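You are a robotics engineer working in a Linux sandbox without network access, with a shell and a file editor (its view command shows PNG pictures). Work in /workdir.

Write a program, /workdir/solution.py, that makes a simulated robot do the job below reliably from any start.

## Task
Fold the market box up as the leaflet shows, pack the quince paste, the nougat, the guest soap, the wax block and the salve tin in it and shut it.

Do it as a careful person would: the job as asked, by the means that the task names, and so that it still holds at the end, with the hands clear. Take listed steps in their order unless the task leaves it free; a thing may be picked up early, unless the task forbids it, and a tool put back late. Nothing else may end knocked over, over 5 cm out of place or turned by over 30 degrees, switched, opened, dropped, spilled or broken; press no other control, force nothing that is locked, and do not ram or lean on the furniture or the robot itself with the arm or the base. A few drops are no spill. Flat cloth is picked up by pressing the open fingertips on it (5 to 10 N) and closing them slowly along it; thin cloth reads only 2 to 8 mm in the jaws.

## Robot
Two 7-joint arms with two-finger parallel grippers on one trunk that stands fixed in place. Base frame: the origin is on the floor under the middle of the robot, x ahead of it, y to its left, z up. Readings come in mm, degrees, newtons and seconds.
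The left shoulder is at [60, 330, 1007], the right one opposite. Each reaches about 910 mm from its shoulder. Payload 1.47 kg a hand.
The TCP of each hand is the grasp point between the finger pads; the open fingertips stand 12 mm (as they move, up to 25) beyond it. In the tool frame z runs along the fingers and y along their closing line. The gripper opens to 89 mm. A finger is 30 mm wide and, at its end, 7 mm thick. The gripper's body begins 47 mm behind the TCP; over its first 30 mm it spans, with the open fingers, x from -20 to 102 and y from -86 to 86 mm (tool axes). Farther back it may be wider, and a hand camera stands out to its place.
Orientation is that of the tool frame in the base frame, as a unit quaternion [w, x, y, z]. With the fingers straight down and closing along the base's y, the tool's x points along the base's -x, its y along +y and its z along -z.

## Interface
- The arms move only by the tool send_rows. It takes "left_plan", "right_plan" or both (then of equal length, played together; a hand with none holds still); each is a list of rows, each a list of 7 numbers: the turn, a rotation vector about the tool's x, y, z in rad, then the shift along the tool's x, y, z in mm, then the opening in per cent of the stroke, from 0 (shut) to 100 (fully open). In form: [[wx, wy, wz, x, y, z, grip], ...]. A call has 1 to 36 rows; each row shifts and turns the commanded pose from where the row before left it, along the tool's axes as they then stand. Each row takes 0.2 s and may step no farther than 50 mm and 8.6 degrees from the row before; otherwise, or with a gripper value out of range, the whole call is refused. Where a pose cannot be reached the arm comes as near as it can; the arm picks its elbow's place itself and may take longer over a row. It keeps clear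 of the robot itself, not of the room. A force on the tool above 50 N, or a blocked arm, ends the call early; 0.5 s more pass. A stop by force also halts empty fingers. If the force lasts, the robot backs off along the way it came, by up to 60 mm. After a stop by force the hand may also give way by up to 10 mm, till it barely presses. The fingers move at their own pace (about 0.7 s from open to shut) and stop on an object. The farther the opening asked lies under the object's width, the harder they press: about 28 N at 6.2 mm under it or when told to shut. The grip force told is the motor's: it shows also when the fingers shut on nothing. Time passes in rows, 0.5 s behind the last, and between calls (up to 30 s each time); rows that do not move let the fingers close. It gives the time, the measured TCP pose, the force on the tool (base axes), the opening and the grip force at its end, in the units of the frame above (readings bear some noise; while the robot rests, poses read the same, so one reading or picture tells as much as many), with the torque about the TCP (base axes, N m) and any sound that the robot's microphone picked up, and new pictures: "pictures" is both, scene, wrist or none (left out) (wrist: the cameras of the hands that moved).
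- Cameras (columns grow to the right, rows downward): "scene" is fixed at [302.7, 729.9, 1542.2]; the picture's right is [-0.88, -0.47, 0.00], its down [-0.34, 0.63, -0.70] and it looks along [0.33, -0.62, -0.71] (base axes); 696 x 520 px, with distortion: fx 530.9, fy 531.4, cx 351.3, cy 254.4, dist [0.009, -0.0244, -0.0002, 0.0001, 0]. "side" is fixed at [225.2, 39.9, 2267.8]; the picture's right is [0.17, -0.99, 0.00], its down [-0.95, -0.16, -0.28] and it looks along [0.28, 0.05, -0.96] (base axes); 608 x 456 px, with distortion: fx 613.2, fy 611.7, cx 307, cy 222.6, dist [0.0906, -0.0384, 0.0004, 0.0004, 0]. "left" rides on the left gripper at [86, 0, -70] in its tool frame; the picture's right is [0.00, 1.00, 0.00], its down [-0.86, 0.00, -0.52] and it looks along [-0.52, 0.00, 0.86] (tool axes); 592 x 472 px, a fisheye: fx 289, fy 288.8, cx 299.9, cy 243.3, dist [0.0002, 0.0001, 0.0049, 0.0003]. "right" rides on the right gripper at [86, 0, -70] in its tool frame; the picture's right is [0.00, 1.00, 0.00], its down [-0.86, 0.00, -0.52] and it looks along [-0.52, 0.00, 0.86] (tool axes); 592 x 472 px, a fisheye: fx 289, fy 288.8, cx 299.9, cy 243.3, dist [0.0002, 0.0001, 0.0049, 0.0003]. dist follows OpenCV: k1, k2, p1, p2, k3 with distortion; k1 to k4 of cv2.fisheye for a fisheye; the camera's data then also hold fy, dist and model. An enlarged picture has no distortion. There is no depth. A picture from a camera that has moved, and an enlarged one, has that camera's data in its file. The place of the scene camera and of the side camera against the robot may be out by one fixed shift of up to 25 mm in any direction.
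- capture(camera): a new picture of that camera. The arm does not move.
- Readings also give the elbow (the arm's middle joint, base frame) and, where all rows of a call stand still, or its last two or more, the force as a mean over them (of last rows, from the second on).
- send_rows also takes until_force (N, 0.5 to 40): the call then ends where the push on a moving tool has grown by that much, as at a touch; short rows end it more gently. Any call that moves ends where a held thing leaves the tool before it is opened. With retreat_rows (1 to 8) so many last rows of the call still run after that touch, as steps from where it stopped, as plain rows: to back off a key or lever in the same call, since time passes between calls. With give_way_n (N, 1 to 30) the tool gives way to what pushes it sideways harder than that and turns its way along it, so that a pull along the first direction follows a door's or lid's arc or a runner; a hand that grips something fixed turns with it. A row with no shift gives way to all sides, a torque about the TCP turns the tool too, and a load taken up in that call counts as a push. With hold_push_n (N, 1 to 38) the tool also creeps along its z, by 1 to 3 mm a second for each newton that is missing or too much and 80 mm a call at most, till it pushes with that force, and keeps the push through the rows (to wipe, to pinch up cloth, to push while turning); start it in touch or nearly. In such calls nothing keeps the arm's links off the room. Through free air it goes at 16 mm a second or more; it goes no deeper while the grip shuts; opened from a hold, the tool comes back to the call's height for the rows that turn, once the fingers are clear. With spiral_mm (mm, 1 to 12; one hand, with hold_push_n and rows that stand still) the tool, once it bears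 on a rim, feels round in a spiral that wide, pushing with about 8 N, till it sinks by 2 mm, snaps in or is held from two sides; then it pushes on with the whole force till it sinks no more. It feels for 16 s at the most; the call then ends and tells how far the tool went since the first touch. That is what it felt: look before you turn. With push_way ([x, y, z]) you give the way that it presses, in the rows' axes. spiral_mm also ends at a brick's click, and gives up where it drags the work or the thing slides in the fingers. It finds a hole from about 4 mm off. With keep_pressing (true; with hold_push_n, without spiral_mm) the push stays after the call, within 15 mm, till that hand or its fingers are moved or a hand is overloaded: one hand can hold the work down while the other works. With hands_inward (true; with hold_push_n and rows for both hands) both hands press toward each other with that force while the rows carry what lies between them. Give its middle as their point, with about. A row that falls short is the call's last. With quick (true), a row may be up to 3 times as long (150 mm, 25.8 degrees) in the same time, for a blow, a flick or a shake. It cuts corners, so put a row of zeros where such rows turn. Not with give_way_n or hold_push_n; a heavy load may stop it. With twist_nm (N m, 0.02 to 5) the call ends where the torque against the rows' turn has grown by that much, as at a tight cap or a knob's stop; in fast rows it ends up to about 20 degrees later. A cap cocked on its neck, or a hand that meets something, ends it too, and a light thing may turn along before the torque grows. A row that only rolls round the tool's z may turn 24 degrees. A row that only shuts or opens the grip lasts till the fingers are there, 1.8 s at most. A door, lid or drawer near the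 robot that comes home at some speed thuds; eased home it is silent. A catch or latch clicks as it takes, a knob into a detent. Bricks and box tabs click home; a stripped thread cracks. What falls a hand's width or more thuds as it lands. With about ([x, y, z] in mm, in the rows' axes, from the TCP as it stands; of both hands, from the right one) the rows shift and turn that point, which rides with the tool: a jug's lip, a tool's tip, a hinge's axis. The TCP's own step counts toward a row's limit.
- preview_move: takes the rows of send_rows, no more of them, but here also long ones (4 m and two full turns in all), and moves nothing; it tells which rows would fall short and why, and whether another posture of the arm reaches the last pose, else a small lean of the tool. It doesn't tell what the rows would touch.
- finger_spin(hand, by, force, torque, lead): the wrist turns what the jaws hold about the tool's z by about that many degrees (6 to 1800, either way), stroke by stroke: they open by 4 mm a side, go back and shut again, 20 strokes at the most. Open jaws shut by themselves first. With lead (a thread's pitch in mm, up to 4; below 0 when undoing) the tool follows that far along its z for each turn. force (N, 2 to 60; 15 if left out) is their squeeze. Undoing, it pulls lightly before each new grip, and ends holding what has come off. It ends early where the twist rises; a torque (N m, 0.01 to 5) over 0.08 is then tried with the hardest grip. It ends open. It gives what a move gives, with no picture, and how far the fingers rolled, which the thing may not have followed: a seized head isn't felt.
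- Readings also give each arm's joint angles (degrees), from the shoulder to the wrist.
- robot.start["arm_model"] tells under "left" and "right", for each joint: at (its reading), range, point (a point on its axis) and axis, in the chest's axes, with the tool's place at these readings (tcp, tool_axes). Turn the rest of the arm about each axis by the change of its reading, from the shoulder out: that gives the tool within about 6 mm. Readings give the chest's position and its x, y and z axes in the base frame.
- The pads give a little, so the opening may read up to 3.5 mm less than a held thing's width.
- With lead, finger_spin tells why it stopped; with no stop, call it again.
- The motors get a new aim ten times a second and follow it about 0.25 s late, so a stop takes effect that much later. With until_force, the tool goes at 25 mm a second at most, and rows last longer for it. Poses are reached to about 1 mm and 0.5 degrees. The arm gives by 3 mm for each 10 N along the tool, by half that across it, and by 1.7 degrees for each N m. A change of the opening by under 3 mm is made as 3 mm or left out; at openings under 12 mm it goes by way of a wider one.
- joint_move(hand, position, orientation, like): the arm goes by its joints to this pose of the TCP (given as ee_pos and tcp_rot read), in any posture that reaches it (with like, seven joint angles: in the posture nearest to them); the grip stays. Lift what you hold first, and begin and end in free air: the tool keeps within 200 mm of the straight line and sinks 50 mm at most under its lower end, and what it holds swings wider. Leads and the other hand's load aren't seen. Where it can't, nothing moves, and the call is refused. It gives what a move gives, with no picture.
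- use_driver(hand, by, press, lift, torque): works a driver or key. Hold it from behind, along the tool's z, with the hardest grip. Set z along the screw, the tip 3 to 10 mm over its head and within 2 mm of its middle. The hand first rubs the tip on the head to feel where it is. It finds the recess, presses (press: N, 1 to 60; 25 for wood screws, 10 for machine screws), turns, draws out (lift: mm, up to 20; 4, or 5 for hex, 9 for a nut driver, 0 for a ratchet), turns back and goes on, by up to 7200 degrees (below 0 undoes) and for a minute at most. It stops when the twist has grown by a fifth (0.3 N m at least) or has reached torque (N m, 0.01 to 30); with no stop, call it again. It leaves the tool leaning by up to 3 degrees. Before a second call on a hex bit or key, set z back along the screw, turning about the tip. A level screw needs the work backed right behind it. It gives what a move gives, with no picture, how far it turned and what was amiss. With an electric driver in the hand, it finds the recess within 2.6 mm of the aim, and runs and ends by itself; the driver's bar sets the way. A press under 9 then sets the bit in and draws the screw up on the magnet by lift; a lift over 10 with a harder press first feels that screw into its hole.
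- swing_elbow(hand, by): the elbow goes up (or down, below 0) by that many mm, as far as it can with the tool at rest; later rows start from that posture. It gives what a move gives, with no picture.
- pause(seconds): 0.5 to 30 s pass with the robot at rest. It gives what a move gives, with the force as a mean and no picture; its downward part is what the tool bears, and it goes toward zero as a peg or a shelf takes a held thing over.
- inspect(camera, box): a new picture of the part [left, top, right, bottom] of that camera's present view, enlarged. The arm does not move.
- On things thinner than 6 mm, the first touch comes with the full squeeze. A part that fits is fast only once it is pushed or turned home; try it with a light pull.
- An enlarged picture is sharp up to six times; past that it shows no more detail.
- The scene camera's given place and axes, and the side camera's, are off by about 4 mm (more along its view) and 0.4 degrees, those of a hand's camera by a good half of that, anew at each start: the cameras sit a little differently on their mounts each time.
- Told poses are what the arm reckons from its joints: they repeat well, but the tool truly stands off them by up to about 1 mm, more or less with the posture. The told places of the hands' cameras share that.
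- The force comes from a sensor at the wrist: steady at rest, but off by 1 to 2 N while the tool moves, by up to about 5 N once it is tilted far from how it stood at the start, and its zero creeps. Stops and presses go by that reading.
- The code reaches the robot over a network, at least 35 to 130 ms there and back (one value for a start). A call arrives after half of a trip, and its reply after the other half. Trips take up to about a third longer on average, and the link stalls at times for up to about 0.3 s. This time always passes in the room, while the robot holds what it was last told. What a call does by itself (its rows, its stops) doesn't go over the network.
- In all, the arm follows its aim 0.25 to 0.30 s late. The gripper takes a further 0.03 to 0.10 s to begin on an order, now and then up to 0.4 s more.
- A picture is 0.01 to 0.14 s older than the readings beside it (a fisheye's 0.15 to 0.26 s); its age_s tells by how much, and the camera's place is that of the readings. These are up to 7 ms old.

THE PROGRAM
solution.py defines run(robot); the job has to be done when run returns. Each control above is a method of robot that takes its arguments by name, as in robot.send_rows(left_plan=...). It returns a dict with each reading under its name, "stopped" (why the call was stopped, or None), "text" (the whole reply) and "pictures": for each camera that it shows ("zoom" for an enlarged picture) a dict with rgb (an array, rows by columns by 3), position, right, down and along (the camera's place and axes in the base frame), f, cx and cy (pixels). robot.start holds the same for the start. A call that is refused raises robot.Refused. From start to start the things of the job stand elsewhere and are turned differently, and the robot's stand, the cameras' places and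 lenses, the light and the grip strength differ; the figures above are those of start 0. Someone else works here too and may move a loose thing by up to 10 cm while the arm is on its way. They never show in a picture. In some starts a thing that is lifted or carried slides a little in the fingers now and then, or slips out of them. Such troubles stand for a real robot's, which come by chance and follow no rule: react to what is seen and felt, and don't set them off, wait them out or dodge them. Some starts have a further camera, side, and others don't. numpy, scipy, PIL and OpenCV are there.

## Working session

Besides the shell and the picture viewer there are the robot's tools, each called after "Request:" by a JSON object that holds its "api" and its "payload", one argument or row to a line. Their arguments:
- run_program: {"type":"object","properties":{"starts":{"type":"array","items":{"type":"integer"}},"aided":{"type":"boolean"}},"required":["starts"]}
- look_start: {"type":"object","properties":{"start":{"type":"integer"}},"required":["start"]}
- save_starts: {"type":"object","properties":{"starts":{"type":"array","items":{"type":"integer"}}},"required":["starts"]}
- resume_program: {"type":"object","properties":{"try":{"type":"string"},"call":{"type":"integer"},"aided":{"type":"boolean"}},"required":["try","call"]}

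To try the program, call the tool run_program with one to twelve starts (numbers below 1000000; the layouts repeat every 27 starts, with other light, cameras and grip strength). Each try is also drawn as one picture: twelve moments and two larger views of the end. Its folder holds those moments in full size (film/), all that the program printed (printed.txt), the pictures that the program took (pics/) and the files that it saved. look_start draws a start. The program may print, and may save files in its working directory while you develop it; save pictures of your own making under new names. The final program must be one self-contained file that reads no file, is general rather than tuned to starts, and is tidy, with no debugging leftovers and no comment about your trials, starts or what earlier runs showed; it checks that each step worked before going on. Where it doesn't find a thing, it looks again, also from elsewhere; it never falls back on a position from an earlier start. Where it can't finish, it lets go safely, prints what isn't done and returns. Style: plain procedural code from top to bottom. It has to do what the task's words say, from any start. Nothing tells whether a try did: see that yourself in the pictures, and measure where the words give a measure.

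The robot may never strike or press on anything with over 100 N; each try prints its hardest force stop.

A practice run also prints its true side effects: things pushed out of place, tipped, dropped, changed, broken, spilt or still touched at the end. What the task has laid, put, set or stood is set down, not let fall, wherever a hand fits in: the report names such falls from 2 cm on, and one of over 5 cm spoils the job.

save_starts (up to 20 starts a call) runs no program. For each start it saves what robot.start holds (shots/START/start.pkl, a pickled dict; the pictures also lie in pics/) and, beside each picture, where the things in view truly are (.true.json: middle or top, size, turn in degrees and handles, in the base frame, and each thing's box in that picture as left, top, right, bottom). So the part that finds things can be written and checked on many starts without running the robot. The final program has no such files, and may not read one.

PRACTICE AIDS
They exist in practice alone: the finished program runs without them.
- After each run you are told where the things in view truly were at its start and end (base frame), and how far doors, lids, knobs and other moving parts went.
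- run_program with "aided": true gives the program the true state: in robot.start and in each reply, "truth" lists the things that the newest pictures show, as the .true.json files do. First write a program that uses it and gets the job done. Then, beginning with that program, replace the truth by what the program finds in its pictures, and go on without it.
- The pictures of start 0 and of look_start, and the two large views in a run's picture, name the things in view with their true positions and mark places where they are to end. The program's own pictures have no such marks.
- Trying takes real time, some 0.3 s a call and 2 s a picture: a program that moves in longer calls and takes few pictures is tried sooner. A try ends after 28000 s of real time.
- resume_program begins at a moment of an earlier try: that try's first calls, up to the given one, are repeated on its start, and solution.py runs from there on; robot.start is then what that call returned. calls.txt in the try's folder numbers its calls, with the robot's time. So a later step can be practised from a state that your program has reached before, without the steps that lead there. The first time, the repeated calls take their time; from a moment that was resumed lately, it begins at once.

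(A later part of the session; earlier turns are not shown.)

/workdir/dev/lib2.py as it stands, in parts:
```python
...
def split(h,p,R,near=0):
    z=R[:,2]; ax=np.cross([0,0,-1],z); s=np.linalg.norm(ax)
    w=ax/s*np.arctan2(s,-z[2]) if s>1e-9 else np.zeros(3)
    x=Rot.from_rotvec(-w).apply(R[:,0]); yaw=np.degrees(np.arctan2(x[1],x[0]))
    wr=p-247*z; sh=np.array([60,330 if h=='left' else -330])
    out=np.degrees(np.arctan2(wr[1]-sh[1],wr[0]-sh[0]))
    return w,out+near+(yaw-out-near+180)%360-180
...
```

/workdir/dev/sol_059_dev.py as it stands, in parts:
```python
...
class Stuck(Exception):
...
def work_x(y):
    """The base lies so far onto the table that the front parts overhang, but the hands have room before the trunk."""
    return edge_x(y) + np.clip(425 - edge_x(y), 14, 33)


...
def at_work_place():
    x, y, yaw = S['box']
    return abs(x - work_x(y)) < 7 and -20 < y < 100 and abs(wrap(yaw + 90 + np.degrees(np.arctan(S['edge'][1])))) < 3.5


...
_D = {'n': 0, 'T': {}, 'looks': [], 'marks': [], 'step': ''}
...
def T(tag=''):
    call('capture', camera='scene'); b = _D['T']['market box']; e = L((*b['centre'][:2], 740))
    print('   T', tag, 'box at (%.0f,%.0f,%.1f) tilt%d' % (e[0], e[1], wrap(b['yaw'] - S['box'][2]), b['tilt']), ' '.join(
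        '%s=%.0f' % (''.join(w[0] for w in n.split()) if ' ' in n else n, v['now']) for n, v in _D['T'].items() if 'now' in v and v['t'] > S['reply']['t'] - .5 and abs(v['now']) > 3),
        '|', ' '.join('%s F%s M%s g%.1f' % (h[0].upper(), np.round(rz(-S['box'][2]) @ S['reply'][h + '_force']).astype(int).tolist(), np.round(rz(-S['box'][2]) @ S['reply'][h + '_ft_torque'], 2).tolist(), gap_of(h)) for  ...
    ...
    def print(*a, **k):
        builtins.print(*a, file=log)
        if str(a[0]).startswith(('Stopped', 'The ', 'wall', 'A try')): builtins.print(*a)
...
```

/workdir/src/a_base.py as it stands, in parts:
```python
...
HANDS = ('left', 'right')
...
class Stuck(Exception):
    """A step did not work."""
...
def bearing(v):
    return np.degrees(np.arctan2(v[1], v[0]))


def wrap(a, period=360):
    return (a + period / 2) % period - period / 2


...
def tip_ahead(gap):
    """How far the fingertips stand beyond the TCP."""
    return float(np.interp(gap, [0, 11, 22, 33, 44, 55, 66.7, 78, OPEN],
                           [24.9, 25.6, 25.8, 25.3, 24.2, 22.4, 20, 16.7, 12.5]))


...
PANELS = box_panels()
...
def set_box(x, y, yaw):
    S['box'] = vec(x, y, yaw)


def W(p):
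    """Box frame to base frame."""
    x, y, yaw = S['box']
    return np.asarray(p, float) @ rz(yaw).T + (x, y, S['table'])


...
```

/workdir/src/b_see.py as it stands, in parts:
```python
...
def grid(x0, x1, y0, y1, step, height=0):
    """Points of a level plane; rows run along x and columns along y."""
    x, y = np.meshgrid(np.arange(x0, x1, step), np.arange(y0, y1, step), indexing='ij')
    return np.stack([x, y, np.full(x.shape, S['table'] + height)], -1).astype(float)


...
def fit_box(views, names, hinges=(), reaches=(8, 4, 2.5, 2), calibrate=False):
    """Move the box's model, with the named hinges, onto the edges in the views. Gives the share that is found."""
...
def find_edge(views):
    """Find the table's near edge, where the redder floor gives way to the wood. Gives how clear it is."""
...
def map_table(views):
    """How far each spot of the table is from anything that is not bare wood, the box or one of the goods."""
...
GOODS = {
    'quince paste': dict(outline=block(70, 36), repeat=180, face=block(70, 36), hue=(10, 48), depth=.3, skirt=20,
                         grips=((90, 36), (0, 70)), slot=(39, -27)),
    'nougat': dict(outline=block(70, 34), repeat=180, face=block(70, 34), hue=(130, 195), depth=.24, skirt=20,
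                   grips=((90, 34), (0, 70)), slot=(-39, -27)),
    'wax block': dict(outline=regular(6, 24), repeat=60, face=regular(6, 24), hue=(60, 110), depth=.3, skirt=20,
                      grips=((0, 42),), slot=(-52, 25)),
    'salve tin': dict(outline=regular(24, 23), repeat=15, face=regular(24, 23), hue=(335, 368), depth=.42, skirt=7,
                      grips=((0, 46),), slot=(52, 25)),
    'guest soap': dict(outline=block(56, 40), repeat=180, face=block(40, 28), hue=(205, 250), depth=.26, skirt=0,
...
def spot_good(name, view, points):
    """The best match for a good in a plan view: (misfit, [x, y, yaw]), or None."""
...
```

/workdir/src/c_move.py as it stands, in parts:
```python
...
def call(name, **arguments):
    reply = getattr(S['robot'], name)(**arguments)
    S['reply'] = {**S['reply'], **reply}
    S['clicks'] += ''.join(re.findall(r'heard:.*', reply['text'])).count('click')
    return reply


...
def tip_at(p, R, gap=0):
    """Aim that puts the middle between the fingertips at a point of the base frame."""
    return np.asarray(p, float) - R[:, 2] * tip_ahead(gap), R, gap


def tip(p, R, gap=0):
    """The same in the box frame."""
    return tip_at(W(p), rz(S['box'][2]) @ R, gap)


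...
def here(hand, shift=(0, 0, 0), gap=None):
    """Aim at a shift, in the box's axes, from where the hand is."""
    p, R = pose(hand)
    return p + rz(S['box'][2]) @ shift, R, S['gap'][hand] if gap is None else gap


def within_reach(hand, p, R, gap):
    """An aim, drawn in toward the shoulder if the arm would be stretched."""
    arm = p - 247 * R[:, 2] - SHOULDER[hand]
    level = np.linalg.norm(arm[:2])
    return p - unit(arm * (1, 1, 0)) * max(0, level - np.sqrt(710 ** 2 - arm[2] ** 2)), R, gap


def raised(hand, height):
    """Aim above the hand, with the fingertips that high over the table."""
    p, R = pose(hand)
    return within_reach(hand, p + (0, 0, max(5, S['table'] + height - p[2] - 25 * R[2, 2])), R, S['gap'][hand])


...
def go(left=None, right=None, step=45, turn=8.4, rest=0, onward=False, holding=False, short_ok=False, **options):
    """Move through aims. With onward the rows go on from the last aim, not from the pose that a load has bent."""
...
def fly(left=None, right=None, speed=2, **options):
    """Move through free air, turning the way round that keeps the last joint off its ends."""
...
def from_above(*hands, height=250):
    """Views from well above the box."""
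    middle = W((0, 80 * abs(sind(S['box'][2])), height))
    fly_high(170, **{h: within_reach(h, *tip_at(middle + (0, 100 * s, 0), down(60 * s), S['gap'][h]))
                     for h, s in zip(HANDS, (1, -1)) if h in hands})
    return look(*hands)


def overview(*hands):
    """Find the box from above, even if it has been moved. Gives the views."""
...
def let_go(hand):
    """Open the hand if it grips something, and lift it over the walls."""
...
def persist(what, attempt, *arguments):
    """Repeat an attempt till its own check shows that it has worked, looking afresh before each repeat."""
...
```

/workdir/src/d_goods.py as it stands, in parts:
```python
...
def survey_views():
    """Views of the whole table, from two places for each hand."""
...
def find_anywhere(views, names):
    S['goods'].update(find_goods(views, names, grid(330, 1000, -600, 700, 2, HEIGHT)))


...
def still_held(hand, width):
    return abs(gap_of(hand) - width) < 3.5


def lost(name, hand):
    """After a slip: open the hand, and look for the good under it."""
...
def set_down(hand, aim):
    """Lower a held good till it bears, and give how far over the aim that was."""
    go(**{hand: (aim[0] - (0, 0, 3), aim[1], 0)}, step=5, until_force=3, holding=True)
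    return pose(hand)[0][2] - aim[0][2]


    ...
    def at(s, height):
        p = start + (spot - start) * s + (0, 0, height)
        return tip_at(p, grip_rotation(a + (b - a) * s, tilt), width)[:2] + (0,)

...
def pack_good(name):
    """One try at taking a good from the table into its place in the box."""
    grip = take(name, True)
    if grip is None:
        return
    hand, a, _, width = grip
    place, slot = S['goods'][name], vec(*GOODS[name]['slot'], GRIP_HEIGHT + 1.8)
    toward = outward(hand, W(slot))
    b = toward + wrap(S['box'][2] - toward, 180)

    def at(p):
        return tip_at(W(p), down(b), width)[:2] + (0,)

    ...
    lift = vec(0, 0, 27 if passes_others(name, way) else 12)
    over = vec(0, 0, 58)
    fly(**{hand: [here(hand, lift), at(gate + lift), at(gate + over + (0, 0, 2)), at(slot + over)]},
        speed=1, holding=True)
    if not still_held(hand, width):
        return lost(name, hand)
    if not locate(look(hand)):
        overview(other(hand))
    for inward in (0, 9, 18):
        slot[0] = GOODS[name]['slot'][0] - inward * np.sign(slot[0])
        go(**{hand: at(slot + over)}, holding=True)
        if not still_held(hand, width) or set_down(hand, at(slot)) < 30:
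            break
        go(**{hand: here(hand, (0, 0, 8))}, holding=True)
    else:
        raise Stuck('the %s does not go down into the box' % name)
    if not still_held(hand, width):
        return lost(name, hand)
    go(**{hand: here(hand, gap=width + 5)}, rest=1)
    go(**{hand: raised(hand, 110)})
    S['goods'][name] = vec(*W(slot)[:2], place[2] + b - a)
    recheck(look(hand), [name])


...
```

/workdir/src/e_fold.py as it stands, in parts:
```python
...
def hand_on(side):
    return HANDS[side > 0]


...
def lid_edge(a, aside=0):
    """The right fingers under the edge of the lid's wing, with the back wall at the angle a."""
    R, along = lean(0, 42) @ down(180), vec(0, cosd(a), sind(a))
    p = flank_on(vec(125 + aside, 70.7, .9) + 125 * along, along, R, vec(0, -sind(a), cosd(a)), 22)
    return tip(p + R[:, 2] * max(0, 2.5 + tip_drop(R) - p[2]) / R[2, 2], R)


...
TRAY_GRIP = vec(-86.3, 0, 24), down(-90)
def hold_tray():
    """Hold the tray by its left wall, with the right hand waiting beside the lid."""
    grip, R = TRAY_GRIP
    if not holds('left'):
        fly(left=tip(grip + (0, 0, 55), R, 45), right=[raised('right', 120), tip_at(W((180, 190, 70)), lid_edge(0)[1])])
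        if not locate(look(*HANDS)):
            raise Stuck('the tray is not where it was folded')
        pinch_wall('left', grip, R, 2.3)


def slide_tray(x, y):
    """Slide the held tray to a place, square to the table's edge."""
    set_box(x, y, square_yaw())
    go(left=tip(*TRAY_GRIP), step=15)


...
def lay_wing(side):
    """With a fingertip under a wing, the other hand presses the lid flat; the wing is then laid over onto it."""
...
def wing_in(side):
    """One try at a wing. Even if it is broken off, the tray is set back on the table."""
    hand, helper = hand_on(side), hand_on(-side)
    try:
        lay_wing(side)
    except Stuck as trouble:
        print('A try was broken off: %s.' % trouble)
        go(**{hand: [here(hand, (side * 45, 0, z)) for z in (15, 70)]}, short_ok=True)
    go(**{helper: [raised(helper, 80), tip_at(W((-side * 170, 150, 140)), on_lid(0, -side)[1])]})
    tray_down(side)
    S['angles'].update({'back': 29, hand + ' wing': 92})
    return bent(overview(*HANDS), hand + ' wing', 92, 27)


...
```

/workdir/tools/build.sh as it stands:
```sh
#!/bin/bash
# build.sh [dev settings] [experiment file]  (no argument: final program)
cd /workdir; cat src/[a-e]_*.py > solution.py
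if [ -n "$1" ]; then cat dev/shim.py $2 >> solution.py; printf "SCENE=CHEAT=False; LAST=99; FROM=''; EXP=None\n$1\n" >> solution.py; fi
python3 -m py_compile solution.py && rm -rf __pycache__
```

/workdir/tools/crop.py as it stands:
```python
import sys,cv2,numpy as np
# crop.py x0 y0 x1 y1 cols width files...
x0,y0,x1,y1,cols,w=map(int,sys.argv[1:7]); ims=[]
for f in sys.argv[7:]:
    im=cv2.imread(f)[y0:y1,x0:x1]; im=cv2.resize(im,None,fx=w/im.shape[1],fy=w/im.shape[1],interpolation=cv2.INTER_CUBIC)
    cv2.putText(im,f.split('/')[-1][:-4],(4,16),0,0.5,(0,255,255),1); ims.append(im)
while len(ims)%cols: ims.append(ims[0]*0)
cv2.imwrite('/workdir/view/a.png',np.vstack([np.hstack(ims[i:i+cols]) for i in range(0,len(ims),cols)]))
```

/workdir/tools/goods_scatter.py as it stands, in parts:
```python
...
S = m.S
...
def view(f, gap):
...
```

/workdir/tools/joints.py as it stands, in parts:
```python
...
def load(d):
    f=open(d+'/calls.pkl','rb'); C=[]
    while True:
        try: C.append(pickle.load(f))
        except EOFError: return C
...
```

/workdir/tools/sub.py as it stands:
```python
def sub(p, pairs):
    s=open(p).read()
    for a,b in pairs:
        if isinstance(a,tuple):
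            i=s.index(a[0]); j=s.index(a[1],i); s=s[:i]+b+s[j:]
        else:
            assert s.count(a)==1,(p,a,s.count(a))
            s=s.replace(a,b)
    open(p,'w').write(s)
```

```bash
cd /workdir; cat runs/089_start233/printed.txt; ls runs/089_start233/pics/*.png | tail -24 | xargs -n1 basename | tr '\n' ' '; tail -75 runs/089_start233/calls.txt | tr '\n' ';'
```

```text
A try was broken off: left hand out of reach, approached as far as the arm can: row 11 (row 11: the arm is stretched; short by 12.0 mm and 9.0 degrees).
A try was broken off: left hand out of reach, approached as far as the arm can: row 11 (row 11: the arm is stretched; short by 12.0 mm and 9.0 degrees).
Stopped: a wing of the lid does not stay in. Not done: folding the lid's wings, setting the box back on the table, packing the goods, shutting the box.
074_left.png 085_right.png 096_left.png 103_left.png 114_right.png 121_right.png 142_right.png 148_right.png 152_left.png 153_right.png 166_right.png 176_right.png 194_left.png 195_right.png 212_left.png 213_right.png 218_left.png 219_right.png 225_left.png 226_right.png 231_left.png 232_right.png 238_left.png 239_right.png 135 235.1 s send_rows;136 236.1 s send_rows;137 239.4 s send_rows;138 240.6 s joint_move;139 241.0 s capture;140 243.2 s send_rows;141 247.4 s send_rows;142 249.4 s send_rows;143 252.4 s send_rows;144 254.9 s send_rows;145 256.9 s send_rows;146 258.1 s send_rows;147 261.1 s send_rows;148 261.4 s capture;149 263.1 s send_rows;150 264.1 s send_rows;151 268.8 s send_rows;152 270.2 s send_rows;153 273.0 s send_rows;154 274.6 s send_rows;155 277.0 s send_rows;156 280.0 s send_rows;157 281.6 s send_rows;158 284.5 s send_rows;159 287.1 s send_rows;160 291.4 s send_rows;161 294.0 s send_rows;162 295.0 s joint_move;163 296.1 s joint_move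;164 296.4 s capture;165 296.5 s capture;166 302.1 s send_rows;167 303.4 s pause;168 305.6 s send_rows;169 308.4 s send_rows;170 309.9 s send_rows;171 312.2 s send_rows;172 313.6 s send_rows;173 316.6 s send_rows;174 318.4 s send_rows;175 321.3 s send_rows;176 323.9 s send_rows;177 328.2 s send_rows;178 330.6 s send_rows;179 331.7 s joint_move;180 332.0 s capture;181 332.1 s capture;182 337.8 s send_rows;183 338.6 s send_rows;184 339.8 s send_rows;185 340.2 s capture;186 340.2 s capture;187 343.8 s send_rows;188 344.5 s send_rows;189 346.3 s send_rows;190 351.9 s send_rows;191 353.6 s send_rows;192 354.0 s capture;193 354.0 s capture;194 356.4 s send_rows;195 357.2 s send_rows;196 358.3 s send_rows;197 358.7 s capture;198 358.7 s capture;199 362.3 s send_rows;200 363.1 s send_rows;201 365.5 s send_rows;202 371.1 s send_rows;203 373.4 s send_rows;204 373.8 s capture;205 373.9 s capture;206 376.7 s send_rows;207 379.4 s send_rows;208 380.8 s send_rows;209 383.7 s send_rows;
```

```bash
cd /workdir; ls runs/089_start240/pics/*.png | xargs -n1 basename | tr '\n' ' '; P=runs/089_start240/pics; python3 - <<'E'
import json,glob
for f in sorted(glob.glob('/workdir/runs/089_start240/pics/*.json')):
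    n=int(f.split('/')[-1][:3])
    if 200<n<345: print(f.split('/')[-1], json.load(open(f))['position'])
E
```

```text
000_left.png 000_right.png 000_scene.png 000_side.png 005_left.png 006_right.png 008_left.png 009_right.png 012_right.png 023_right.png 026_left.png 028_right.png 035_left.png 036_right.png 041_left.png 042_right.png 050_left.png 051_right.png 053_left.png 055_right.png 058_left.png 059_right.png 064_left.png 065_right.png 074_left.png 075_right.png 078_left.png 079_right.png 081_left.png 082_right.png 092_left.png 104_right.png 114_left.png 121_left.png 133_right.png 141_right.png 162_right.png 168_right.png 172_left.png 173_right.png 191_right.png 207_right.png 224_left.png 225_right.png 245_left.png 246_right.png 248_right.png 255_right.png 257_right.png 263_right.png 269_right.png 271_right.png 279_right.png 284_right.png 286_left.png 292_left.png 298_left.png 301_left.png 307_left.png 313_left.png 315_right.png 324_right.png 328_right.png 335_right.png 340_right.png 342_right.png 344_right.png 351_right.png 357_right.png 363_left.png 364_right.png 369_left.png 370_right.png 372_left.png 373_right.png 377_left.png 378_right.png 381_left.png 382_right.png 207_right.json [547.1, -172.6, 1085.0]
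224_left.json [545.2, 177.3, 1085.5]
225_right.json [546.3, -171.0, 1086.6]
245_left.json [548.1, 180.6, 1084.7]
246_right.json [546.6, -168.3, 1085.3]
248_right.json [354.1, -79.8, 914.7]
255_right.json [425.6, -80.6, 926.0]
257_right.json [623.7, -307.1, 885.0]
263_right.json [465.9, 50.5, 903.0]
269_right.json [464.9, 54.4, 946.4]
271_right.json [515.5, -487.7, 885.3]
279_right.json [469.3, 130.6, 903.8]
284_right.json [465.3, 131.7, 946.3]
286_left.json [642.8, 254.7, 882.8]
292_left.json [515.9, -27.5, 900.9]
298_left.json [516.5, -27.7, 945.9]
301_left.json [716.1, 332.3, 881.3]
307_left.json [517.9, -132.9, 900.5]
313_left.json [517.2, -131.6, 945.8]
315_right.json [816.0, -424.0, 897.1]
324_right.json [770.8, -384.9, 908.7]
328_right.json [701.0, -293.6, 879.7]
335_right.json [524.0, 91.3, 902.7]
340_right.json [520.6, 91.8, 945.9]
342_right.json [490.8, -74.0, 953.4]
344_right.json [423.0, -79.2, 914.8]
```

```bash
cd /workdir; P=runs/089_start233/pics; python3 tools/crop.py 0 0 592 472 4 440 $P/176_right.png $P/194_left.png $P/195_right.png $P/212_left.png $P/213_right.png $P/218_left.png $P/219_right.png $P/231_left.png
```

```text
(no output)
```

View /workdir/view/a.png

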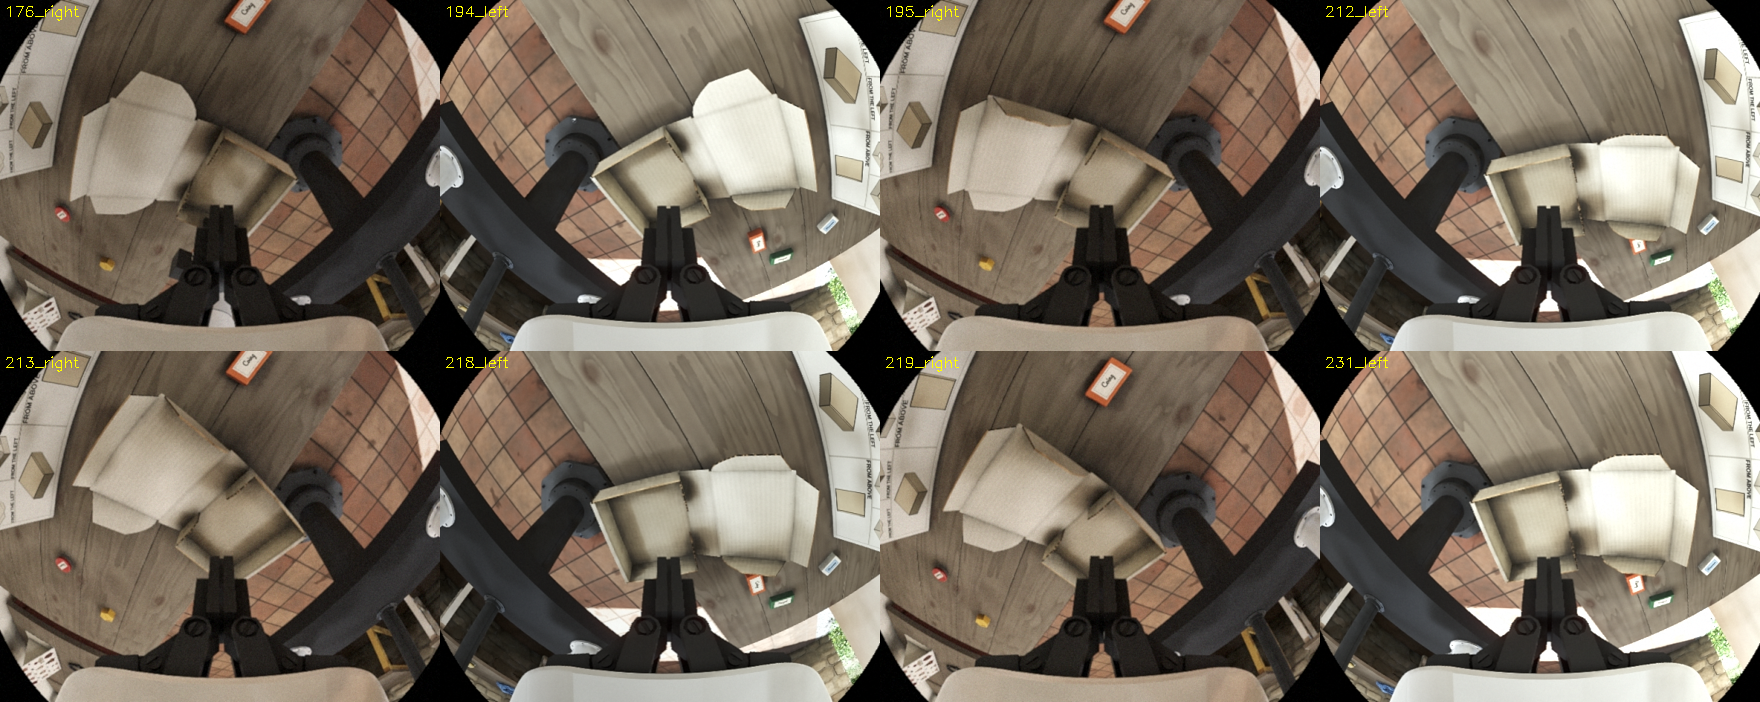

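```bash
cd /workdir; P=runs/089_start240/pics; Q=runs/089_start241/pics; python3 tools/crop.py 130 90 470 420 4 440 $P/257_right.png $P/263_right.png $P/269_right.png $P/284_right.png $P/292_left.png $P/298_left.png $P/313_left.png $P/340_right.png
```

```text
(no output)
```

View /workdir/view/a.png

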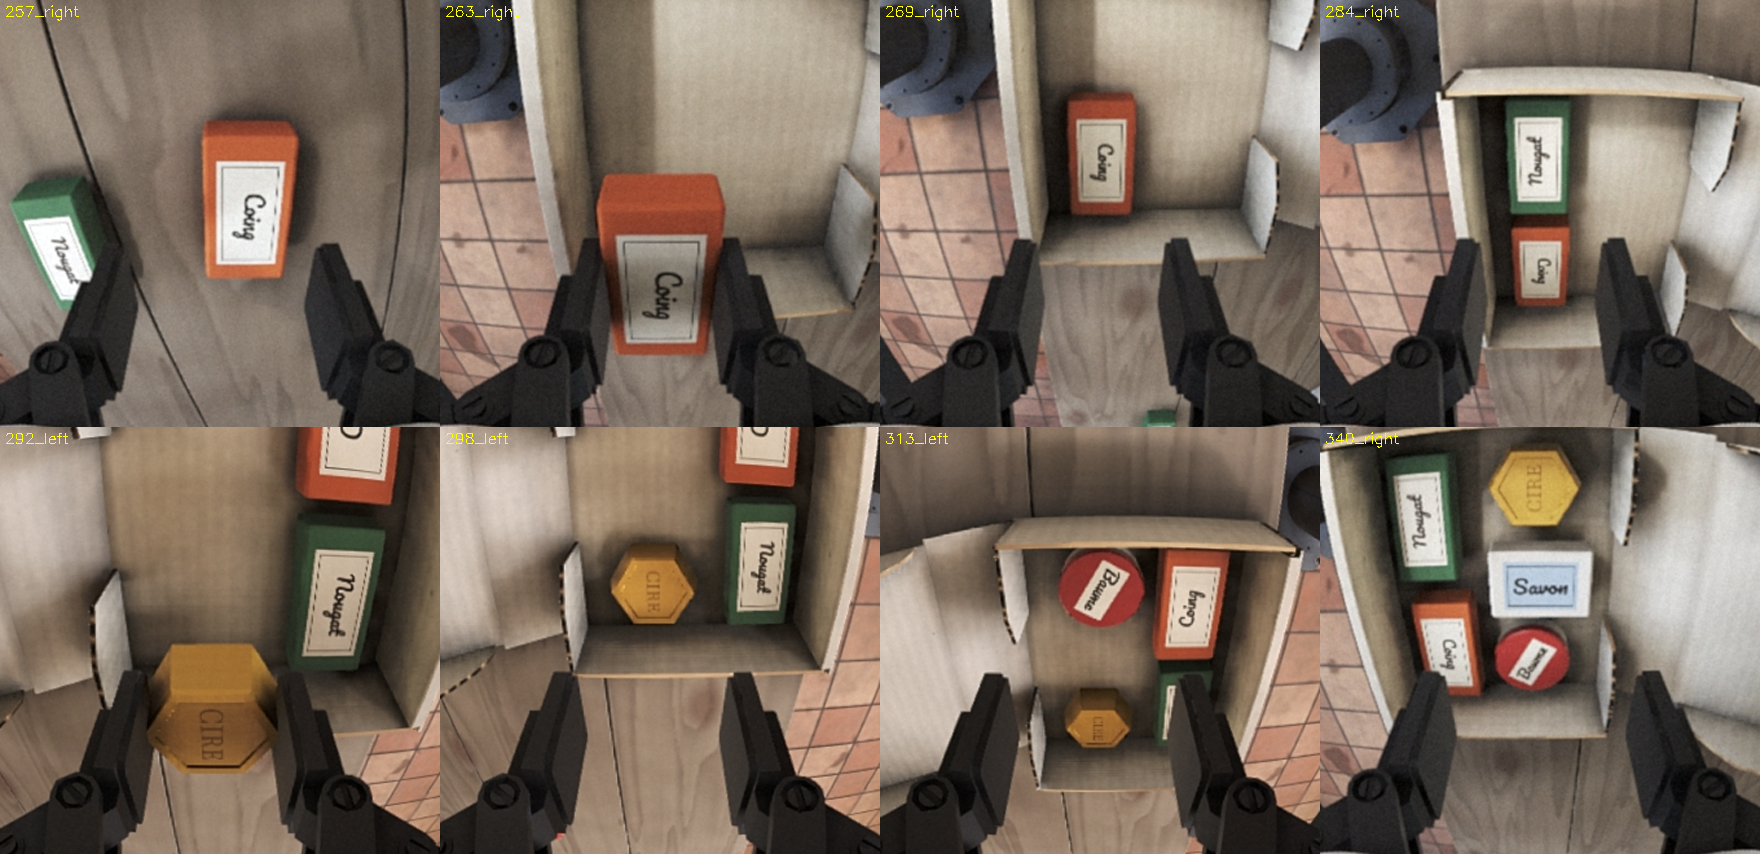

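```bash
cd /workdir; cat > tools/inhand.py <<'E'
import sys; sys.path.insert(0, '/workdir/tools')
from goods_scatter import *
from multiprocessing import Pool
def one(d):
    files = sorted(glob.glob(d + '/pics/*_right.png') + glob.glob(d + '/pics/*_left.png'))
    S.clear(); S.update(table=740., mount={h: np.zeros(6) for h in m.HANDS}, edge=(300, 0)); out = ''
    for i, f in enumerate(files):
        if int(os.path.basename(f)[:3]) < 200: continue
        v, p, R = view(f, 40)
        if abs(p[2] - (740 + 66.8 + 24)) < 4 and R[2, 2] < -.995 and abs(m.wrap(m.bearing(R[:, 0]) + 90, 180)) < 8 and i + 1 < len(files):
            for n, g in m.GOODS.items():
                w = g['grips'][0][1]; v, p, R = view(f, w); h = p[2] - m.tip_ahead(w) - 7 + 20 - 740
                r = m.spot_good(n, v, m.grid(p[0] - 60, p[0] + 60, p[1] - 60, p[1] + 60, .7, h))
                if r and np.linalg.norm(r[1][:2] - p[:2]) < 15:
                    off = (r[1][:2] - p[:2]) @ R[:2, :2]
                    v2, p2, R2 = view(files[i + 1], w + 5)
                    r2 = m.spot_good(n, v2, m.grid(p2[0] - 60, p2[0] + 60, p2[1] - 60, p2[1] + 60, 1, 21.8))
                    off2 = (r2[1][:2] - p2[:2]) @ R2[:2, :2] if r2 else (99, 99)
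                    out += ' %s%s(%4.1f m%.1f>%4.1f)' % (n[:2], v['hand'][0].upper(), off[0], r[0], off2[0])
    return os.path.basename(d)[9:] + out
if __name__ == '__main__':
    for l in Pool(4).map(one, sorted(sum([glob.glob('/workdir/runs/%s*' % a) for a in sys.argv[1:]], []))): print(l)
E
python3 tools/inhand.py 088 089
```

```text
221 saL(-1.2 m1.3>-0.5) guR(-0.6 m0.3>-2.5)
222 waL( 2.9 m2.4>-2.0) saL( 4.0 m2.3>-1.6) guR(-1.5 m1.5>-0.3)
223 saL( 5.0 m2.1> 0.9) guR( 0.8 m0.3>-0.0)
224 noR(-1.4 m1.5>-0.7) waL( 4.4 m2.5> 1.2) saL( 2.7 m1.9> 0.0)
225 saL( 4.8 m2.1>-1.0)
226 quR( 3.3 m2.6>-2.5) saL( 2.4 m1.6>-0.2) guR(-0.1 m0.5>-3.0)
227 quR(-0.3 m1.8>-2.6) waL(-0.1 m1.6>-2.1) saL(-1.4 m1.3>-3.3) guR(-0.1 m0.8>-1.2)
228 noR( 3.3 m2.3>-4.9) waL( 4.2 m2.0> 2.5) saL( 7.8 m2.3> 2.9)
229 quR( 5.2 m2.5> 2.5) noR( 5.3 m2.3> 1.7) waL( 1.5 m2.3>-2.5) saL(-0.3 m1.7>-3.4)
230 saL( 3.8 m1.8>-0.0) guR( 4.8 m0.5> 2.0)
231 waL( 2.3 m2.8>-1.8) saL( 2.1 m2.1>-2.9) guR( 2.8 m3.9> 7.0)
263
232 quR( 0.7 m1.6> 0.2) waL( 1.9 m2.2>-1.0) saL( 3.0 m2.1>-0.5) guR( 1.2 m1.0> 1.5)
233
234 waL( 1.9 m1.9>-1.4) saL( 2.9 m1.6>-0.6) guR(-4.3 m0.4>-1.5)
235 saL( 1.3 m1.8>-1.1) guR(-2.0 m0.9>-1.8)
237 quR( 1.7 m1.9>-1.2) waL( 2.1 m2.1>-0.5) saL(-0.2 m1.7>-1.6) guR( 1.7 m0.8> 0.5)
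238 waL(-0.4 m1.9>-4.7) guR(-0.2 m1.0>-0.4)
239 quR( 1.7 m1.3> 1.3) waL( 6.6 m2.2>-2.4) saL( 1.5 m1.9>-1.4) guR( 2.0 m1.0> 2.5)
240 saL(-2.6 m0.9>-2.6) guR( 0.8 m0.4> 0.0)
241 waL( 1.3 m2.0>-0.5) saL( 0.4 m1.4>-0.1) guR( 0.2 m0.4>99.0)
242 waL( 5.1 m2.2> 2.1) saL( 2.2 m1.8> 0.1) guR(-0.5 m0.7> 2.5)
249 noR(-3.1 m1.9>-4.7) waL(-0.8 m2.2>-4.4) saL(-1.0 m1.7>-4.7)
290 waL( 5.8 m2.4> 1.0) saL( 2.4 m1.8>-0.6)
```

```bash
cd /workdir; python3 - <<'E'
import sys; sys.path.insert(0,'tools')
from sub import sub
sub('src/e_fold.py', [
("""        fly(left=tip(grip + (0, 0, 55), R, 45), right=[raised('right', 120), tip_at(W((180, 190, 70)), lid_edge(0)[1])])
""", """        fly(left=tip(grip + (0, 0, 55), R, 45),
            right=[raised('right', 120), within_reach('right', *tip_at(W((180, 190, 70)), lid_edge(0)[1]))])
"""),
("""    hand, helper = hand_on(side), hand_on(-side)
    try:
        lay_wing(side)
""", """    hand, helper = hand_on(side), hand_on(-side)
    if not at_work_place():
        y = np.clip(S['box'][1], 0, 80)
        hold_tray()
        slide_tray(work_x(y), y)
        let_go('left')
    try:
        lay_wing(side)
"""),
])
E
grep -h "fit @overview\|fit @bent" runs/08[0-7]*/log.txt | head -0
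for f in runs/08[0-7]*/log.txt runs/07[5-9]*/log.txt; do awk '/STEP 7 /{p=1} /STEP 8 /{p=0} p && /fit @overview/ {printf "%s %s %s | ", $(NF>0?5:5), $6, $7; for(i=1;i<=NF;i++) if($i=="moved") printf "%s%s%s ;; ", $(i+1),$(i+2),$(i+3)} END{print FILENAME}' $f; done | grep '|' | cut -c1-200
cat > dev/exp_wing.py <<'E'

def exp():
    S['aim'] = {}; S['gap'] = {h: 0 for h in HANDS}; S['clicks'] = 2; S['mount'] = {h: np.zeros(6) for h in HANDS}; S['table'] = 740.
    S['angles'] = {**{n: 90 for n in PANELS if n != 'base'}, 'rim': 85, 'inner': 95, 'back': 29, 'lid': 0, 'flap': 45, 'right wing': 92, 'left wing': WING}
    call('capture', camera='scene'); t = _D['T']['market box']; set_box(*t['centre'][:2], t['yaw']); T('start')
    print('box', S['box'])
    S['edge'] = EDGE or [S['box'][0] - 14, 0]
    overview(*HANDS)
    g = go
    def go2(*a, **k):
        r = g(*a, **k)
        if _sys._getframe(1).f_code.co_name in ('lay_wing', 'slide_tray'): T()
        return r
    globals()['go'] = go2
    persist('wing', wing_in, -1)
E
tools/build.sh "SCENE=False; LAST=7; FROM='077_start199'; EXP=(7, exp); WING=0; EDGE=None" dev/exp_wing.py
```

```text
[478.0, 54.7, -88.0] | [1.8,5.7,-1.7] ;; [478.2, 51.5, -86.3] | [0.2,-3.2,1.7] ;; runs/084_start192/log.txt
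[473.5, 42.6, -91.9] | [0.9,3.1,-1.7] ;; [473.9, 39.6, -91.1] | [0.4,-3.0,0.8] ;; runs/084_start195/log.txt
[475.8, 30.8, -88.9] | [-0.9,3.7,-1.2] ;; [475.9, 27.5, -88.1] | [0.2,-3.3,0.8] ;; runs/084_start199/log.txt
[522.9, 7.9, -88.7] | [2.0,3.7,-1.1] ;; [522.7, 3.3, -87.2] | [-0.2,-4.6,1.5] ;; runs/084_start201/log.txt
[472.6, 53.0, -89.7] | [-1.8,7.4,-3.5] ;; [471.1, 48.4, -87.7] | [-1.5,-4.5,2.0] ;; runs/077_start192/log.txt
[474.8, 44.9, -90.5] | [3.2,3.4,-1.2] ;; [477.2, 46.5, -91.5] | [5.6,5.0,-2.2] ;; [474.4, 46.1, -90.5] | [2.8,4.6,-1.2] ;; [479.4, 47.6, -90.9] | [7.9,6.1,-1.6] ;; [474.0, 44.7, -90.4] | [2.4,3.2,-1.0
[475.6, -7.9, -92.8] | [-2.4,5.9,-2.7] ;; [472.6, -15.3, -90.3] | [-3.0,-7.3,2.6] ;; runs/077_start199/log.txt
[517.8, 14.1, -91.4] | [-3.1,6.1,-3.3] ;; [516.1, 10.4, -88.3] | [-1.7,-3.7,3.0] ;; runs/077_start201/log.txt
```

Request:
{"api": "resume_program", "payload": {
  "try": "089_start233",
  "call": 165,
  "aided": true
}}

```text
start 233: the program ran to its end; ended at 350 s after 34 calls; force stops 0; side effects: none; picture: runs/091_start233/film.png
truly, at the start (base frame, mm): market box middle [629.0, 45.0, 741.0], turned -3.0 degrees; quince paste middle [658.0, -265.0, 750.0], turned -93.0 degrees; market box inside top [629.0, 47.0, 742.0], turned -3.0 degrees; nougat middle [710.0, -386.0, 750.0], turned -15.0 degrees; guest soap middle [869.0, -343.0, 750.0], turned 30.0 degrees; wax block middle [700.0, 416.0, 750.0], turned 117.0 degrees; salve tin middle [849.0, 282.0, 750.0], turned 55.0 degrees; market box left back ear middle [523.0, 147.0, 741.0], turned to 0.0 degrees (shut 90.0, open 0.0); market box left side middle [518.0, 52.0, 741.0], turned to -0.0 degrees (shut 90.0, open 0.0); market box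 left lid wing middle [539.0, 242.0, 741.0], turned to 0.0 degrees (shut 90.0, open 0.0); market box back wall middle [635.0, 141.0, 741.0], turned to -0.0 degrees (shut 90.0, open 0.0); market box left front ear middle [512.0, -45.0, 741.0], turned to -0.0 degrees (shut 90.0, open 0.0); market box lid middle [640.0, 232.0, 741.0], turned to 0.0 degrees (shut 90.0, open 0.0); market box lid flap middle [645.0, 320.0, 741.0], turned to 0.0 degrees (shut 90.0, open 0.0); market box front wall middle [623.0, -51.0, 741.0], turned to -0.0 degrees (shut 90.0, open 0.0); market box wall top middle [622.0, -79.0, 741.0], turned to -0.0 degrees (shut 90.0, open 0.0)
truly, at the end (base frame, mm): market box middle [528.0, 3.0, 741.0], turned -89.0 degrees; quince paste middle [658.0, -265.0, 750.0], turned -93.0 degrees; market box inside top [529.0, 3.0, 742.0], turned -89.0 degrees; nougat middle [710.0, -386.0, 750.0], turned -15.0 degrees; guest soap middle [869.0, -343.0, 750.0], turned 30.0 degrees; wax block middle [700.0, 416.0, 750.0], turned 117.0 degrees; salve tin middle [849.0, 282.0, 750.0], turned 55.0 degrees; market box left side middle [527.0, 89.0, 767.0], turned to 89.9 degrees (shut 90.0, open 0.0); market box right side middle [529.0, -84.0, 767.0], turned to 88.9 degrees (shut 90.0, open 0.0); market box left front ear middle [459.0, 59.0, 766.0], turned to 89.6 degrees (shut 90.0, open 0.0); market box right front ear middle [460.0, -56.0, 767.0], turned to 89.6 degrees (shut 90.0, open 0.0); market box left back ear middle [596.0, 62.0, 766.0], turned to 87.4 degrees (shut 90.0, open 0.0); market box wall top middle [460.0, 2.0, 792.0], turned to 83.2 degrees (shut 90.0, open 0.0); market box right back ear middle [595.0, -56.0, 767.0], turned to 91.3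 degrees (shut 90.0, open 0.0); market box left lid wing middle [692.0, 86.0, 818.0], turned to 93.3 degrees (shut 90.0, open 0.0); market box right lid wing middle [693.0, -77.0, 818.0], turned to 92.1 degrees (shut 90.0, open 0.0)
truly, parts that move: market box left back ear turns from 90 (shut) to 0 (open) degrees: 0 at the start, -3.3 to 169.9 on the way, 87.4 at the end; market box left side turns from 90 (shut) to 0 (open) degrees: -0 at the start, -3.1 to 137.8 on the way, 89.9 at the end; market box left lid wing turns from 90 (shut) to 0 (open) degrees: 0 at the start, 0 to 172 on the way, 93.3 at the end; market box back wall turns from 90 (shut) to 0 (open) degrees: -0 at the start, -1.8 to 90.5 on the way, 30.6 at the end; market box left front ear turns from 90 (shut) to 0 (open) degrees: -0 at the start, -7.5 to 167.7 on the way, 89.6 at the end; market box lid turns from 90 (shut) to 0 (open) degrees: 0 at the start, -0.7 to 4.2 on the way, -0.7 at the end; market box lid flap turns from 90 (shut) to 0 (open) degrees: 0 at the start, 0 to 93.2 on the way, 44.6 at the end; market box front wall turns from 90 (shut) to 0 (open) degrees: -0 at the start, -0.8 to 91 on the way, 89.5 at the end
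The box is folded, packed and shut.
wall 140 sim 350
```

```bash
cd /workdir; cat runs/091_start233/log.txt | cut -c1-230
```

```text
==== STEP 7 exp after call 175  wall 0
   T start box at (0,0,0.0) tilt0 lbe=88 flap=45 back=30 ls=90 rs=89 rbe=91 rw=92 | L F[0,0,0] M[0.03,0.06,0.0] g0.0 R F[0,0,0] M[0.01,0.02,0.0] g0.0
box [527.   5. -90.]
#178 298s fly_high L[-101,80,250] F[0,0,0] g0.0 R[100,80,250] F[0,0,0] g0.0 
   fit @overview L0 0.47 [527.2, 3.6, -90.0] z740.0 moved [0.2, -1.4, 0.0] err(1.4,0.2,0.0) tilt0 
   fit @overview L0 0.47 [527.3, 3.4, -90.0] z740.0 moved [0.3, -1.6, 0.0] err(1.6,0.3,0.0) tilt0 
   fit search_box L0 0.47 [527.3, 3.4, -89.9] z740.0 moved [0.3, -1.6, 0.1] err(1.6,0.3,0.1) tilt0 
#181 304s fly_high L[-100,81,310] F[1,0,0] g0.0 R[100,80,310] F[0,0,0] g0.0 
   fit @overview L1 0.52 [527.3, 3.1, -89.8] z740.0 moved [0.3, -1.9, 0.2] err(1.9,0.3,0.2) tilt0 
   fit @overview L1 0.52 [527.3, 3.1, -89.8] z740.0 moved [0.3, -1.9, 0.2] err(1.9,0.3,0.2) tilt0 
#184 309s go2 L[-161,197,49] F[0,1,2] g0.0 R[23,123,126] F[0,0,0] g54.4 
#186 312s go2 L[-107,195,13] F[0,0,0] g0.0 
   T  box at (-2,-0,-0.2) tilt0 lbe=88 flap=45 back=30 ls=90 rs=89 rbe=91 rw=92 | L F[0,0,0] M[-0.02,0.01,-0.03] g0.0 R F[0,0,0] M[0.04,-0.0,-0.02] g54.4
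#188 315s go2 R[21,187,17] F[1,-4,13] g56.0 
   T  box at (14,5,2.8) tilt30 lw=14 lbe=88 flap=45 back=28 ls=90 rs=89 rbe=91 rw=92 | L F[0,0,0] M[-0.01,0.05,-0.02] g0.0 R F[1,-4,13] M[-0.44,-0.08,-0.02] g56.0
#190 317s go2 R[20,188,11] F[1,-3,13] g54.4 
   T  box at (6,6,2.8) tilt28 lw=46 lbe=88 flap=45 back=28 ls=90 rs=89 rbe=91 rw=92 | L F[-1,1,0] M[0.0,0.1,0.01] g0.0 R F[1,-3,13] M[-0.34,-0.06,-0.03] g54.4
#192 319s go2 L[-106,194,21] F[-3,0,-3] g0.0 
   T  box at (2,10,0.8) tilt28 lw=62 lbe=88 flap=45 back=28 ls=90 rs=89 rbe=91 rw=92 | L F[-3,0,-3] M[0.01,0.12,0.01] g0.0 R F[2,-1,11] M[-0.17,-0.06,-0.03] g54.8
#194 322s go2 L[-46,195,10] F[0,1,2] g0.0 
   T  box at (0,10,0.8) tilt28 lw=166 lbe=87 flap=45 back=28 ls=90 rs=89 rbe=91 rw=92 | L F[0,1,2] M[-0.0,-0.01,-0.01] g0.0 R F[1,0,8] M[-0.04,-0.04,-0.01] g54.4
#196 324s go2 L[-46,196,7] F[0,0,3] g0.0 stopped in row 5 (left hand): touch
   T  box at (0,10,0.8) tilt28 lw=172 lbe=87 flap=45 back=28 ls=90 rs=89 rbe=91 rw=92 | L F[0,0,3] M[0.02,0.05,0.01] g0.0 R F[0,1,2] M[0.0,0.02,-0.01] g53.2
#198 327s go2 L[-120,195,89] F[0,0,-1] g0.0 
   T  box at (0,10,0.8) tilt28 lw=93 lbe=87 flap=45 back=28 ls=90 rs=89 rbe=91 rw=92 | L F[0,0,-1] M[0.01,-0.03,-0.01] g0.0 R F[0,1,3] M[-0.02,0.02,0.0] g53.6
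#200 330s go2 R[170,150,139] F[0,0,0] g0.0 
#201 334s go2 L[-4,8,9] F[0,1,0] g0.0 
#202 336s go2 L[-99,80,251] F[0,0,0] g0.0 R[101,79,251] F[0,0,0] g0.0 
#203 337s unwind 
   fit @overview L2 0.54 [528.4, -0.3, -89.6] z740.0 moved [1.1, -3.4, 0.2] err(3.3,0.3,-0.6) tilt0 
   fit @overview L2 0.54 [528.5, -0.4, -89.6] z740.0 moved [1.2, -3.5, 0.2] err(3.4,0.4,-0.6) tilt0 
   fit @bent L2 0.54 [528.5, -0.5, -89.7] z740.0 moved [-0.0, -0.1, -0.1] err(3.5,0.4,-0.7) tilt0 
   fit @bent L2 0.54 [528.5, -0.4, -89.6] z740.0 moved [0.0, -0.0, -0.0] err(3.4,0.4,-0.6) tilt0 
   scan L2 left wing 76 true 93.3
The box is folded, packed and shut.
#206 342s go2 L[-101,79,250] F[0,0,0] g14.0 
#207 346s go2 L[-364,-95,240] F[0,0,0] g0.0 
#208 347s go2 R[98,78,250] F[0,0,0] g14.0 
#209 350s go2 R[363,-100,240] F[0,0,0] g0.0 
wall 140 sim 350
```

```bash
cd /workdir; python3 - <<'E'
import sys; sys.path.insert(0,'tools')
from sub import sub
sub('src/b_see.py', [("slot=(39, -27)", "slot=(37, -27)"), ("slot=(-39, -27)", "slot=(-37, -27)"),
 ("slot=(-52, 25)", "slot=(-50, 25)"), ("slot=(52, 25)", "slot=(50, 25)")])
sub('src/d_goods.py', [
('''    """One try at taking a good from the table into its place in the box."""
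''', '''    """One try at packing a good. It is lowered beside its place and slid inward, to leave room for the lid's wings."""
'''),
("""    for inward in (0, 9, 18):
        slot[0] = GOODS[name]['slot'][0] - inward * np.sign(slot[0])
        go(**{hand: at(slot + over)}, holding=True)
        if not still_held(hand, width) or set_down(hand, at(slot)) < 30:
            break
        go(**{hand: here(hand, (0, 0, 8))}, holding=True)
    else:
        raise Stuck('the %s does not go down into the box' % name)
    if not still_held(hand, width):
        return lost(name, hand)
""", """    for aside in (3, -6, -15):
        spot = slot + (aside * np.sign(slot[0]), 0, 0)
        go(**{hand: at(spot + over)}, holding=True)
        if not still_held(hand, width) or set_down(hand, at(spot)) < 30:
            break
        go(**{hand: here(hand, (0, 0, 8))}, holding=True)
    else:
        raise Stuck('the %s does not go down into the box' % name)
    go(**{hand: here(hand, slot - spot + (0, 0, 1.5))}, holding=True)
    if not still_held(hand, width):
        return lost(name, hand)
"""),
])
E
cat > dev/exp_wing.py <<'E'

def exp():
    S['aim'] = {}; S['gap'] = {h: 0 for h in HANDS}; S['clicks'] = 2; S['mount'] = {h: np.zeros(6) for h in HANDS}; S['table'] = 740.
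    S['angles'] = {**{n: 90 for n in PANELS if n != 'base'}, 'rim': 85, 'inner': 95, 'back': 29, 'lid': 0, 'flap': 45, 'right wing': 92, 'left wing': 0}
    call('capture', camera='scene'); t = _D['T']['market box']; set_box(*t['centre'][:2], t['yaw']); T('start')
    S['edge'] = [S['box'][0] - 14, 0]
    del S['room']
    views = survey_views(); print('edge', find_edge(views), S['edge'])
    S['goods'] = {}; find_anywhere(views, GOODS); print(S['goods'])
    map_table(views)
    S['table doubt'] = .7
    fit_box(views + from_above(*HANDS), PANELS, reaches=(5, 3, 2, 2), calibrate=True)
    hold_tray(); set_box(525, -18, -106); go(left=tip(*TRAY_GRIP), step=15); let_go('left'); T('turned')
    overview(*HANDS)
    persist('wing', wing_in, -1); T('wing')
E
tools/build.sh "SCENE=False; LAST=10; FROM='077_start199'; EXP=(7, exp)" dev/exp_wing.py
```

```text
(no output)
```

Request:
{"api": "resume_program", "payload": {
  "try": "089_start233",
  "call": 165,
  "aided": true
}}

```text
start 233: the program ran to its end; ended at 585 s after 186 calls; force stops 0; side effects: none; picture: runs/092_start233/film.png
truly, at the start (base frame, mm): market box middle [629.0, 45.0, 741.0], turned -3.0 degrees; quince paste middle [658.0, -265.0, 750.0], turned -93.0 degrees; market box inside top [629.0, 47.0, 742.0], turned -3.0 degrees; nougat middle [710.0, -386.0, 750.0], turned -15.0 degrees; guest soap middle [869.0, -343.0, 750.0], turned 30.0 degrees; wax block middle [700.0, 416.0, 750.0], turned 117.0 degrees; salve tin middle [849.0, 282.0, 750.0], turned 55.0 degrees; market box left back ear middle [523.0, 147.0, 741.0], turned to 0.0 degrees (shut 90.0, open 0.0); market box left side middle [518.0, 52.0, 741.0], turned to -0.0 degrees (shut 90.0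, open 0.0); market box left lid wing middle [539.0, 242.0, 741.0], turned to 0.0 degrees (shut 90.0, open 0.0); market box back wall middle [635.0, 141.0, 741.0], turned to -0.0 degrees (shut 90.0, open 0.0); market box left front ear middle [512.0, -45.0, 741.0], turned to -0.0 degrees (shut 90.0, open 0.0); market box lid middle [640.0, 232.0, 741.0], turned to 0.0 degrees (shut 90.0, open 0.0); market box lid flap middle [645.0, 320.0, 741.0], turned to 0.0 degrees (shut 90.0, open 0.0); market box front wall middle [623.0, -51.0, 741.0], turned to -0.0 degrees (shut 90.0, open 0.0); market box wall top middle [622.0, -79.0, 741.0], turned to -0.0 degrees (shut 90.0, open 0.0)
truly, at the end (base frame, mm): market box middle [631.0, -16.0, 741.0], turned -1.0 degrees; quince paste middle [668.0, -44.0, 752.0], turned -2.0 degrees; market box inside top [631.0, -15.0, 742.0], turned -1.0 degrees; nougat middle [595.0, -46.0, 752.0], turned -178.0 degrees; guest soap middle [633.0, 14.0, 752.0], turned -92.0 degrees; salve tin middle [681.0, 8.0, 752.0], turned 72.0 degrees; market box wall top middle [629.0, -84.0, 792.0], turned to 84.0 degrees (shut 90.0, open 0.0); market box front wall middle [629.0, -87.0, 767.0], turned to 89.5 degrees (shut 90.0, open 0.0); market box left back ear middle [573.0, 53.0, 766.0], turned to 89.5 degrees (shut 90.0, open 0.0); market box lid flap middle [629.0, -77.0, 773.0], turned to 88.0 degrees (shut 90.0, open 0.0); market box inner wall middle [629.0, -81.0, 767.0], turned to 95.2 degrees (shut 90.0, open 0.0); market box left lid wing middle [549.0, -11.0, 774.0], turned to 92.0 degrees (shut 90.0, open 0.0); market box left side middle [544.0, -14.0, 767.0], turned to 89.9 degrees (shut 90.0, open 0.0); market box back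 wall middle [632.0, 55.0, 767.0], turned to 87.5 degrees (shut 90.0, open 0.0); market box right front ear middle [686.0, -85.0, 767.0], turned to 89.6 degrees (shut 90.0, open 0.0)
truly, parts that move: market box left back ear turns from 90 (shut) to 0 (open) degrees: 0 at the start, 0 to 90.1 on the way, 89.5 at the end; market box left side turns from 90 (shut) to 0 (open) degrees: -0 at the start, -0 to 90 on the way, 89.9 at the end; market box left lid wing turns from 90 (shut) to 0 (open) degrees: 0 at the start, 0 to 172 on the way, 92 at the end; market box back wall turns from 90 (shut) to 0 (open) degrees: -0 at the start, -0 to 90.5 on the way, 87.5 at the end; market box left front ear turns from 90 (shut) to 0 (open) degrees: -0 at the start, -0 to 89.6 on the way, 89.6 at the end; market box lid turns from 90 (shut) to 0 (open) degrees: 0 at the start, -0.6 to 91.6 on the way, 91.6 at the end; market box lid flap turns from 90 (shut) to 0 (open) degrees: 0 at the start, 0 to 102.5 on the way, 88 at the end; market box front wall turns from 90 (shut) to 0 (open) degrees: -0 at the start, -0 to 89.6 on the way, 89.5 at the end
The box is folded, packed and shut.
wall 741 sim 585
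```

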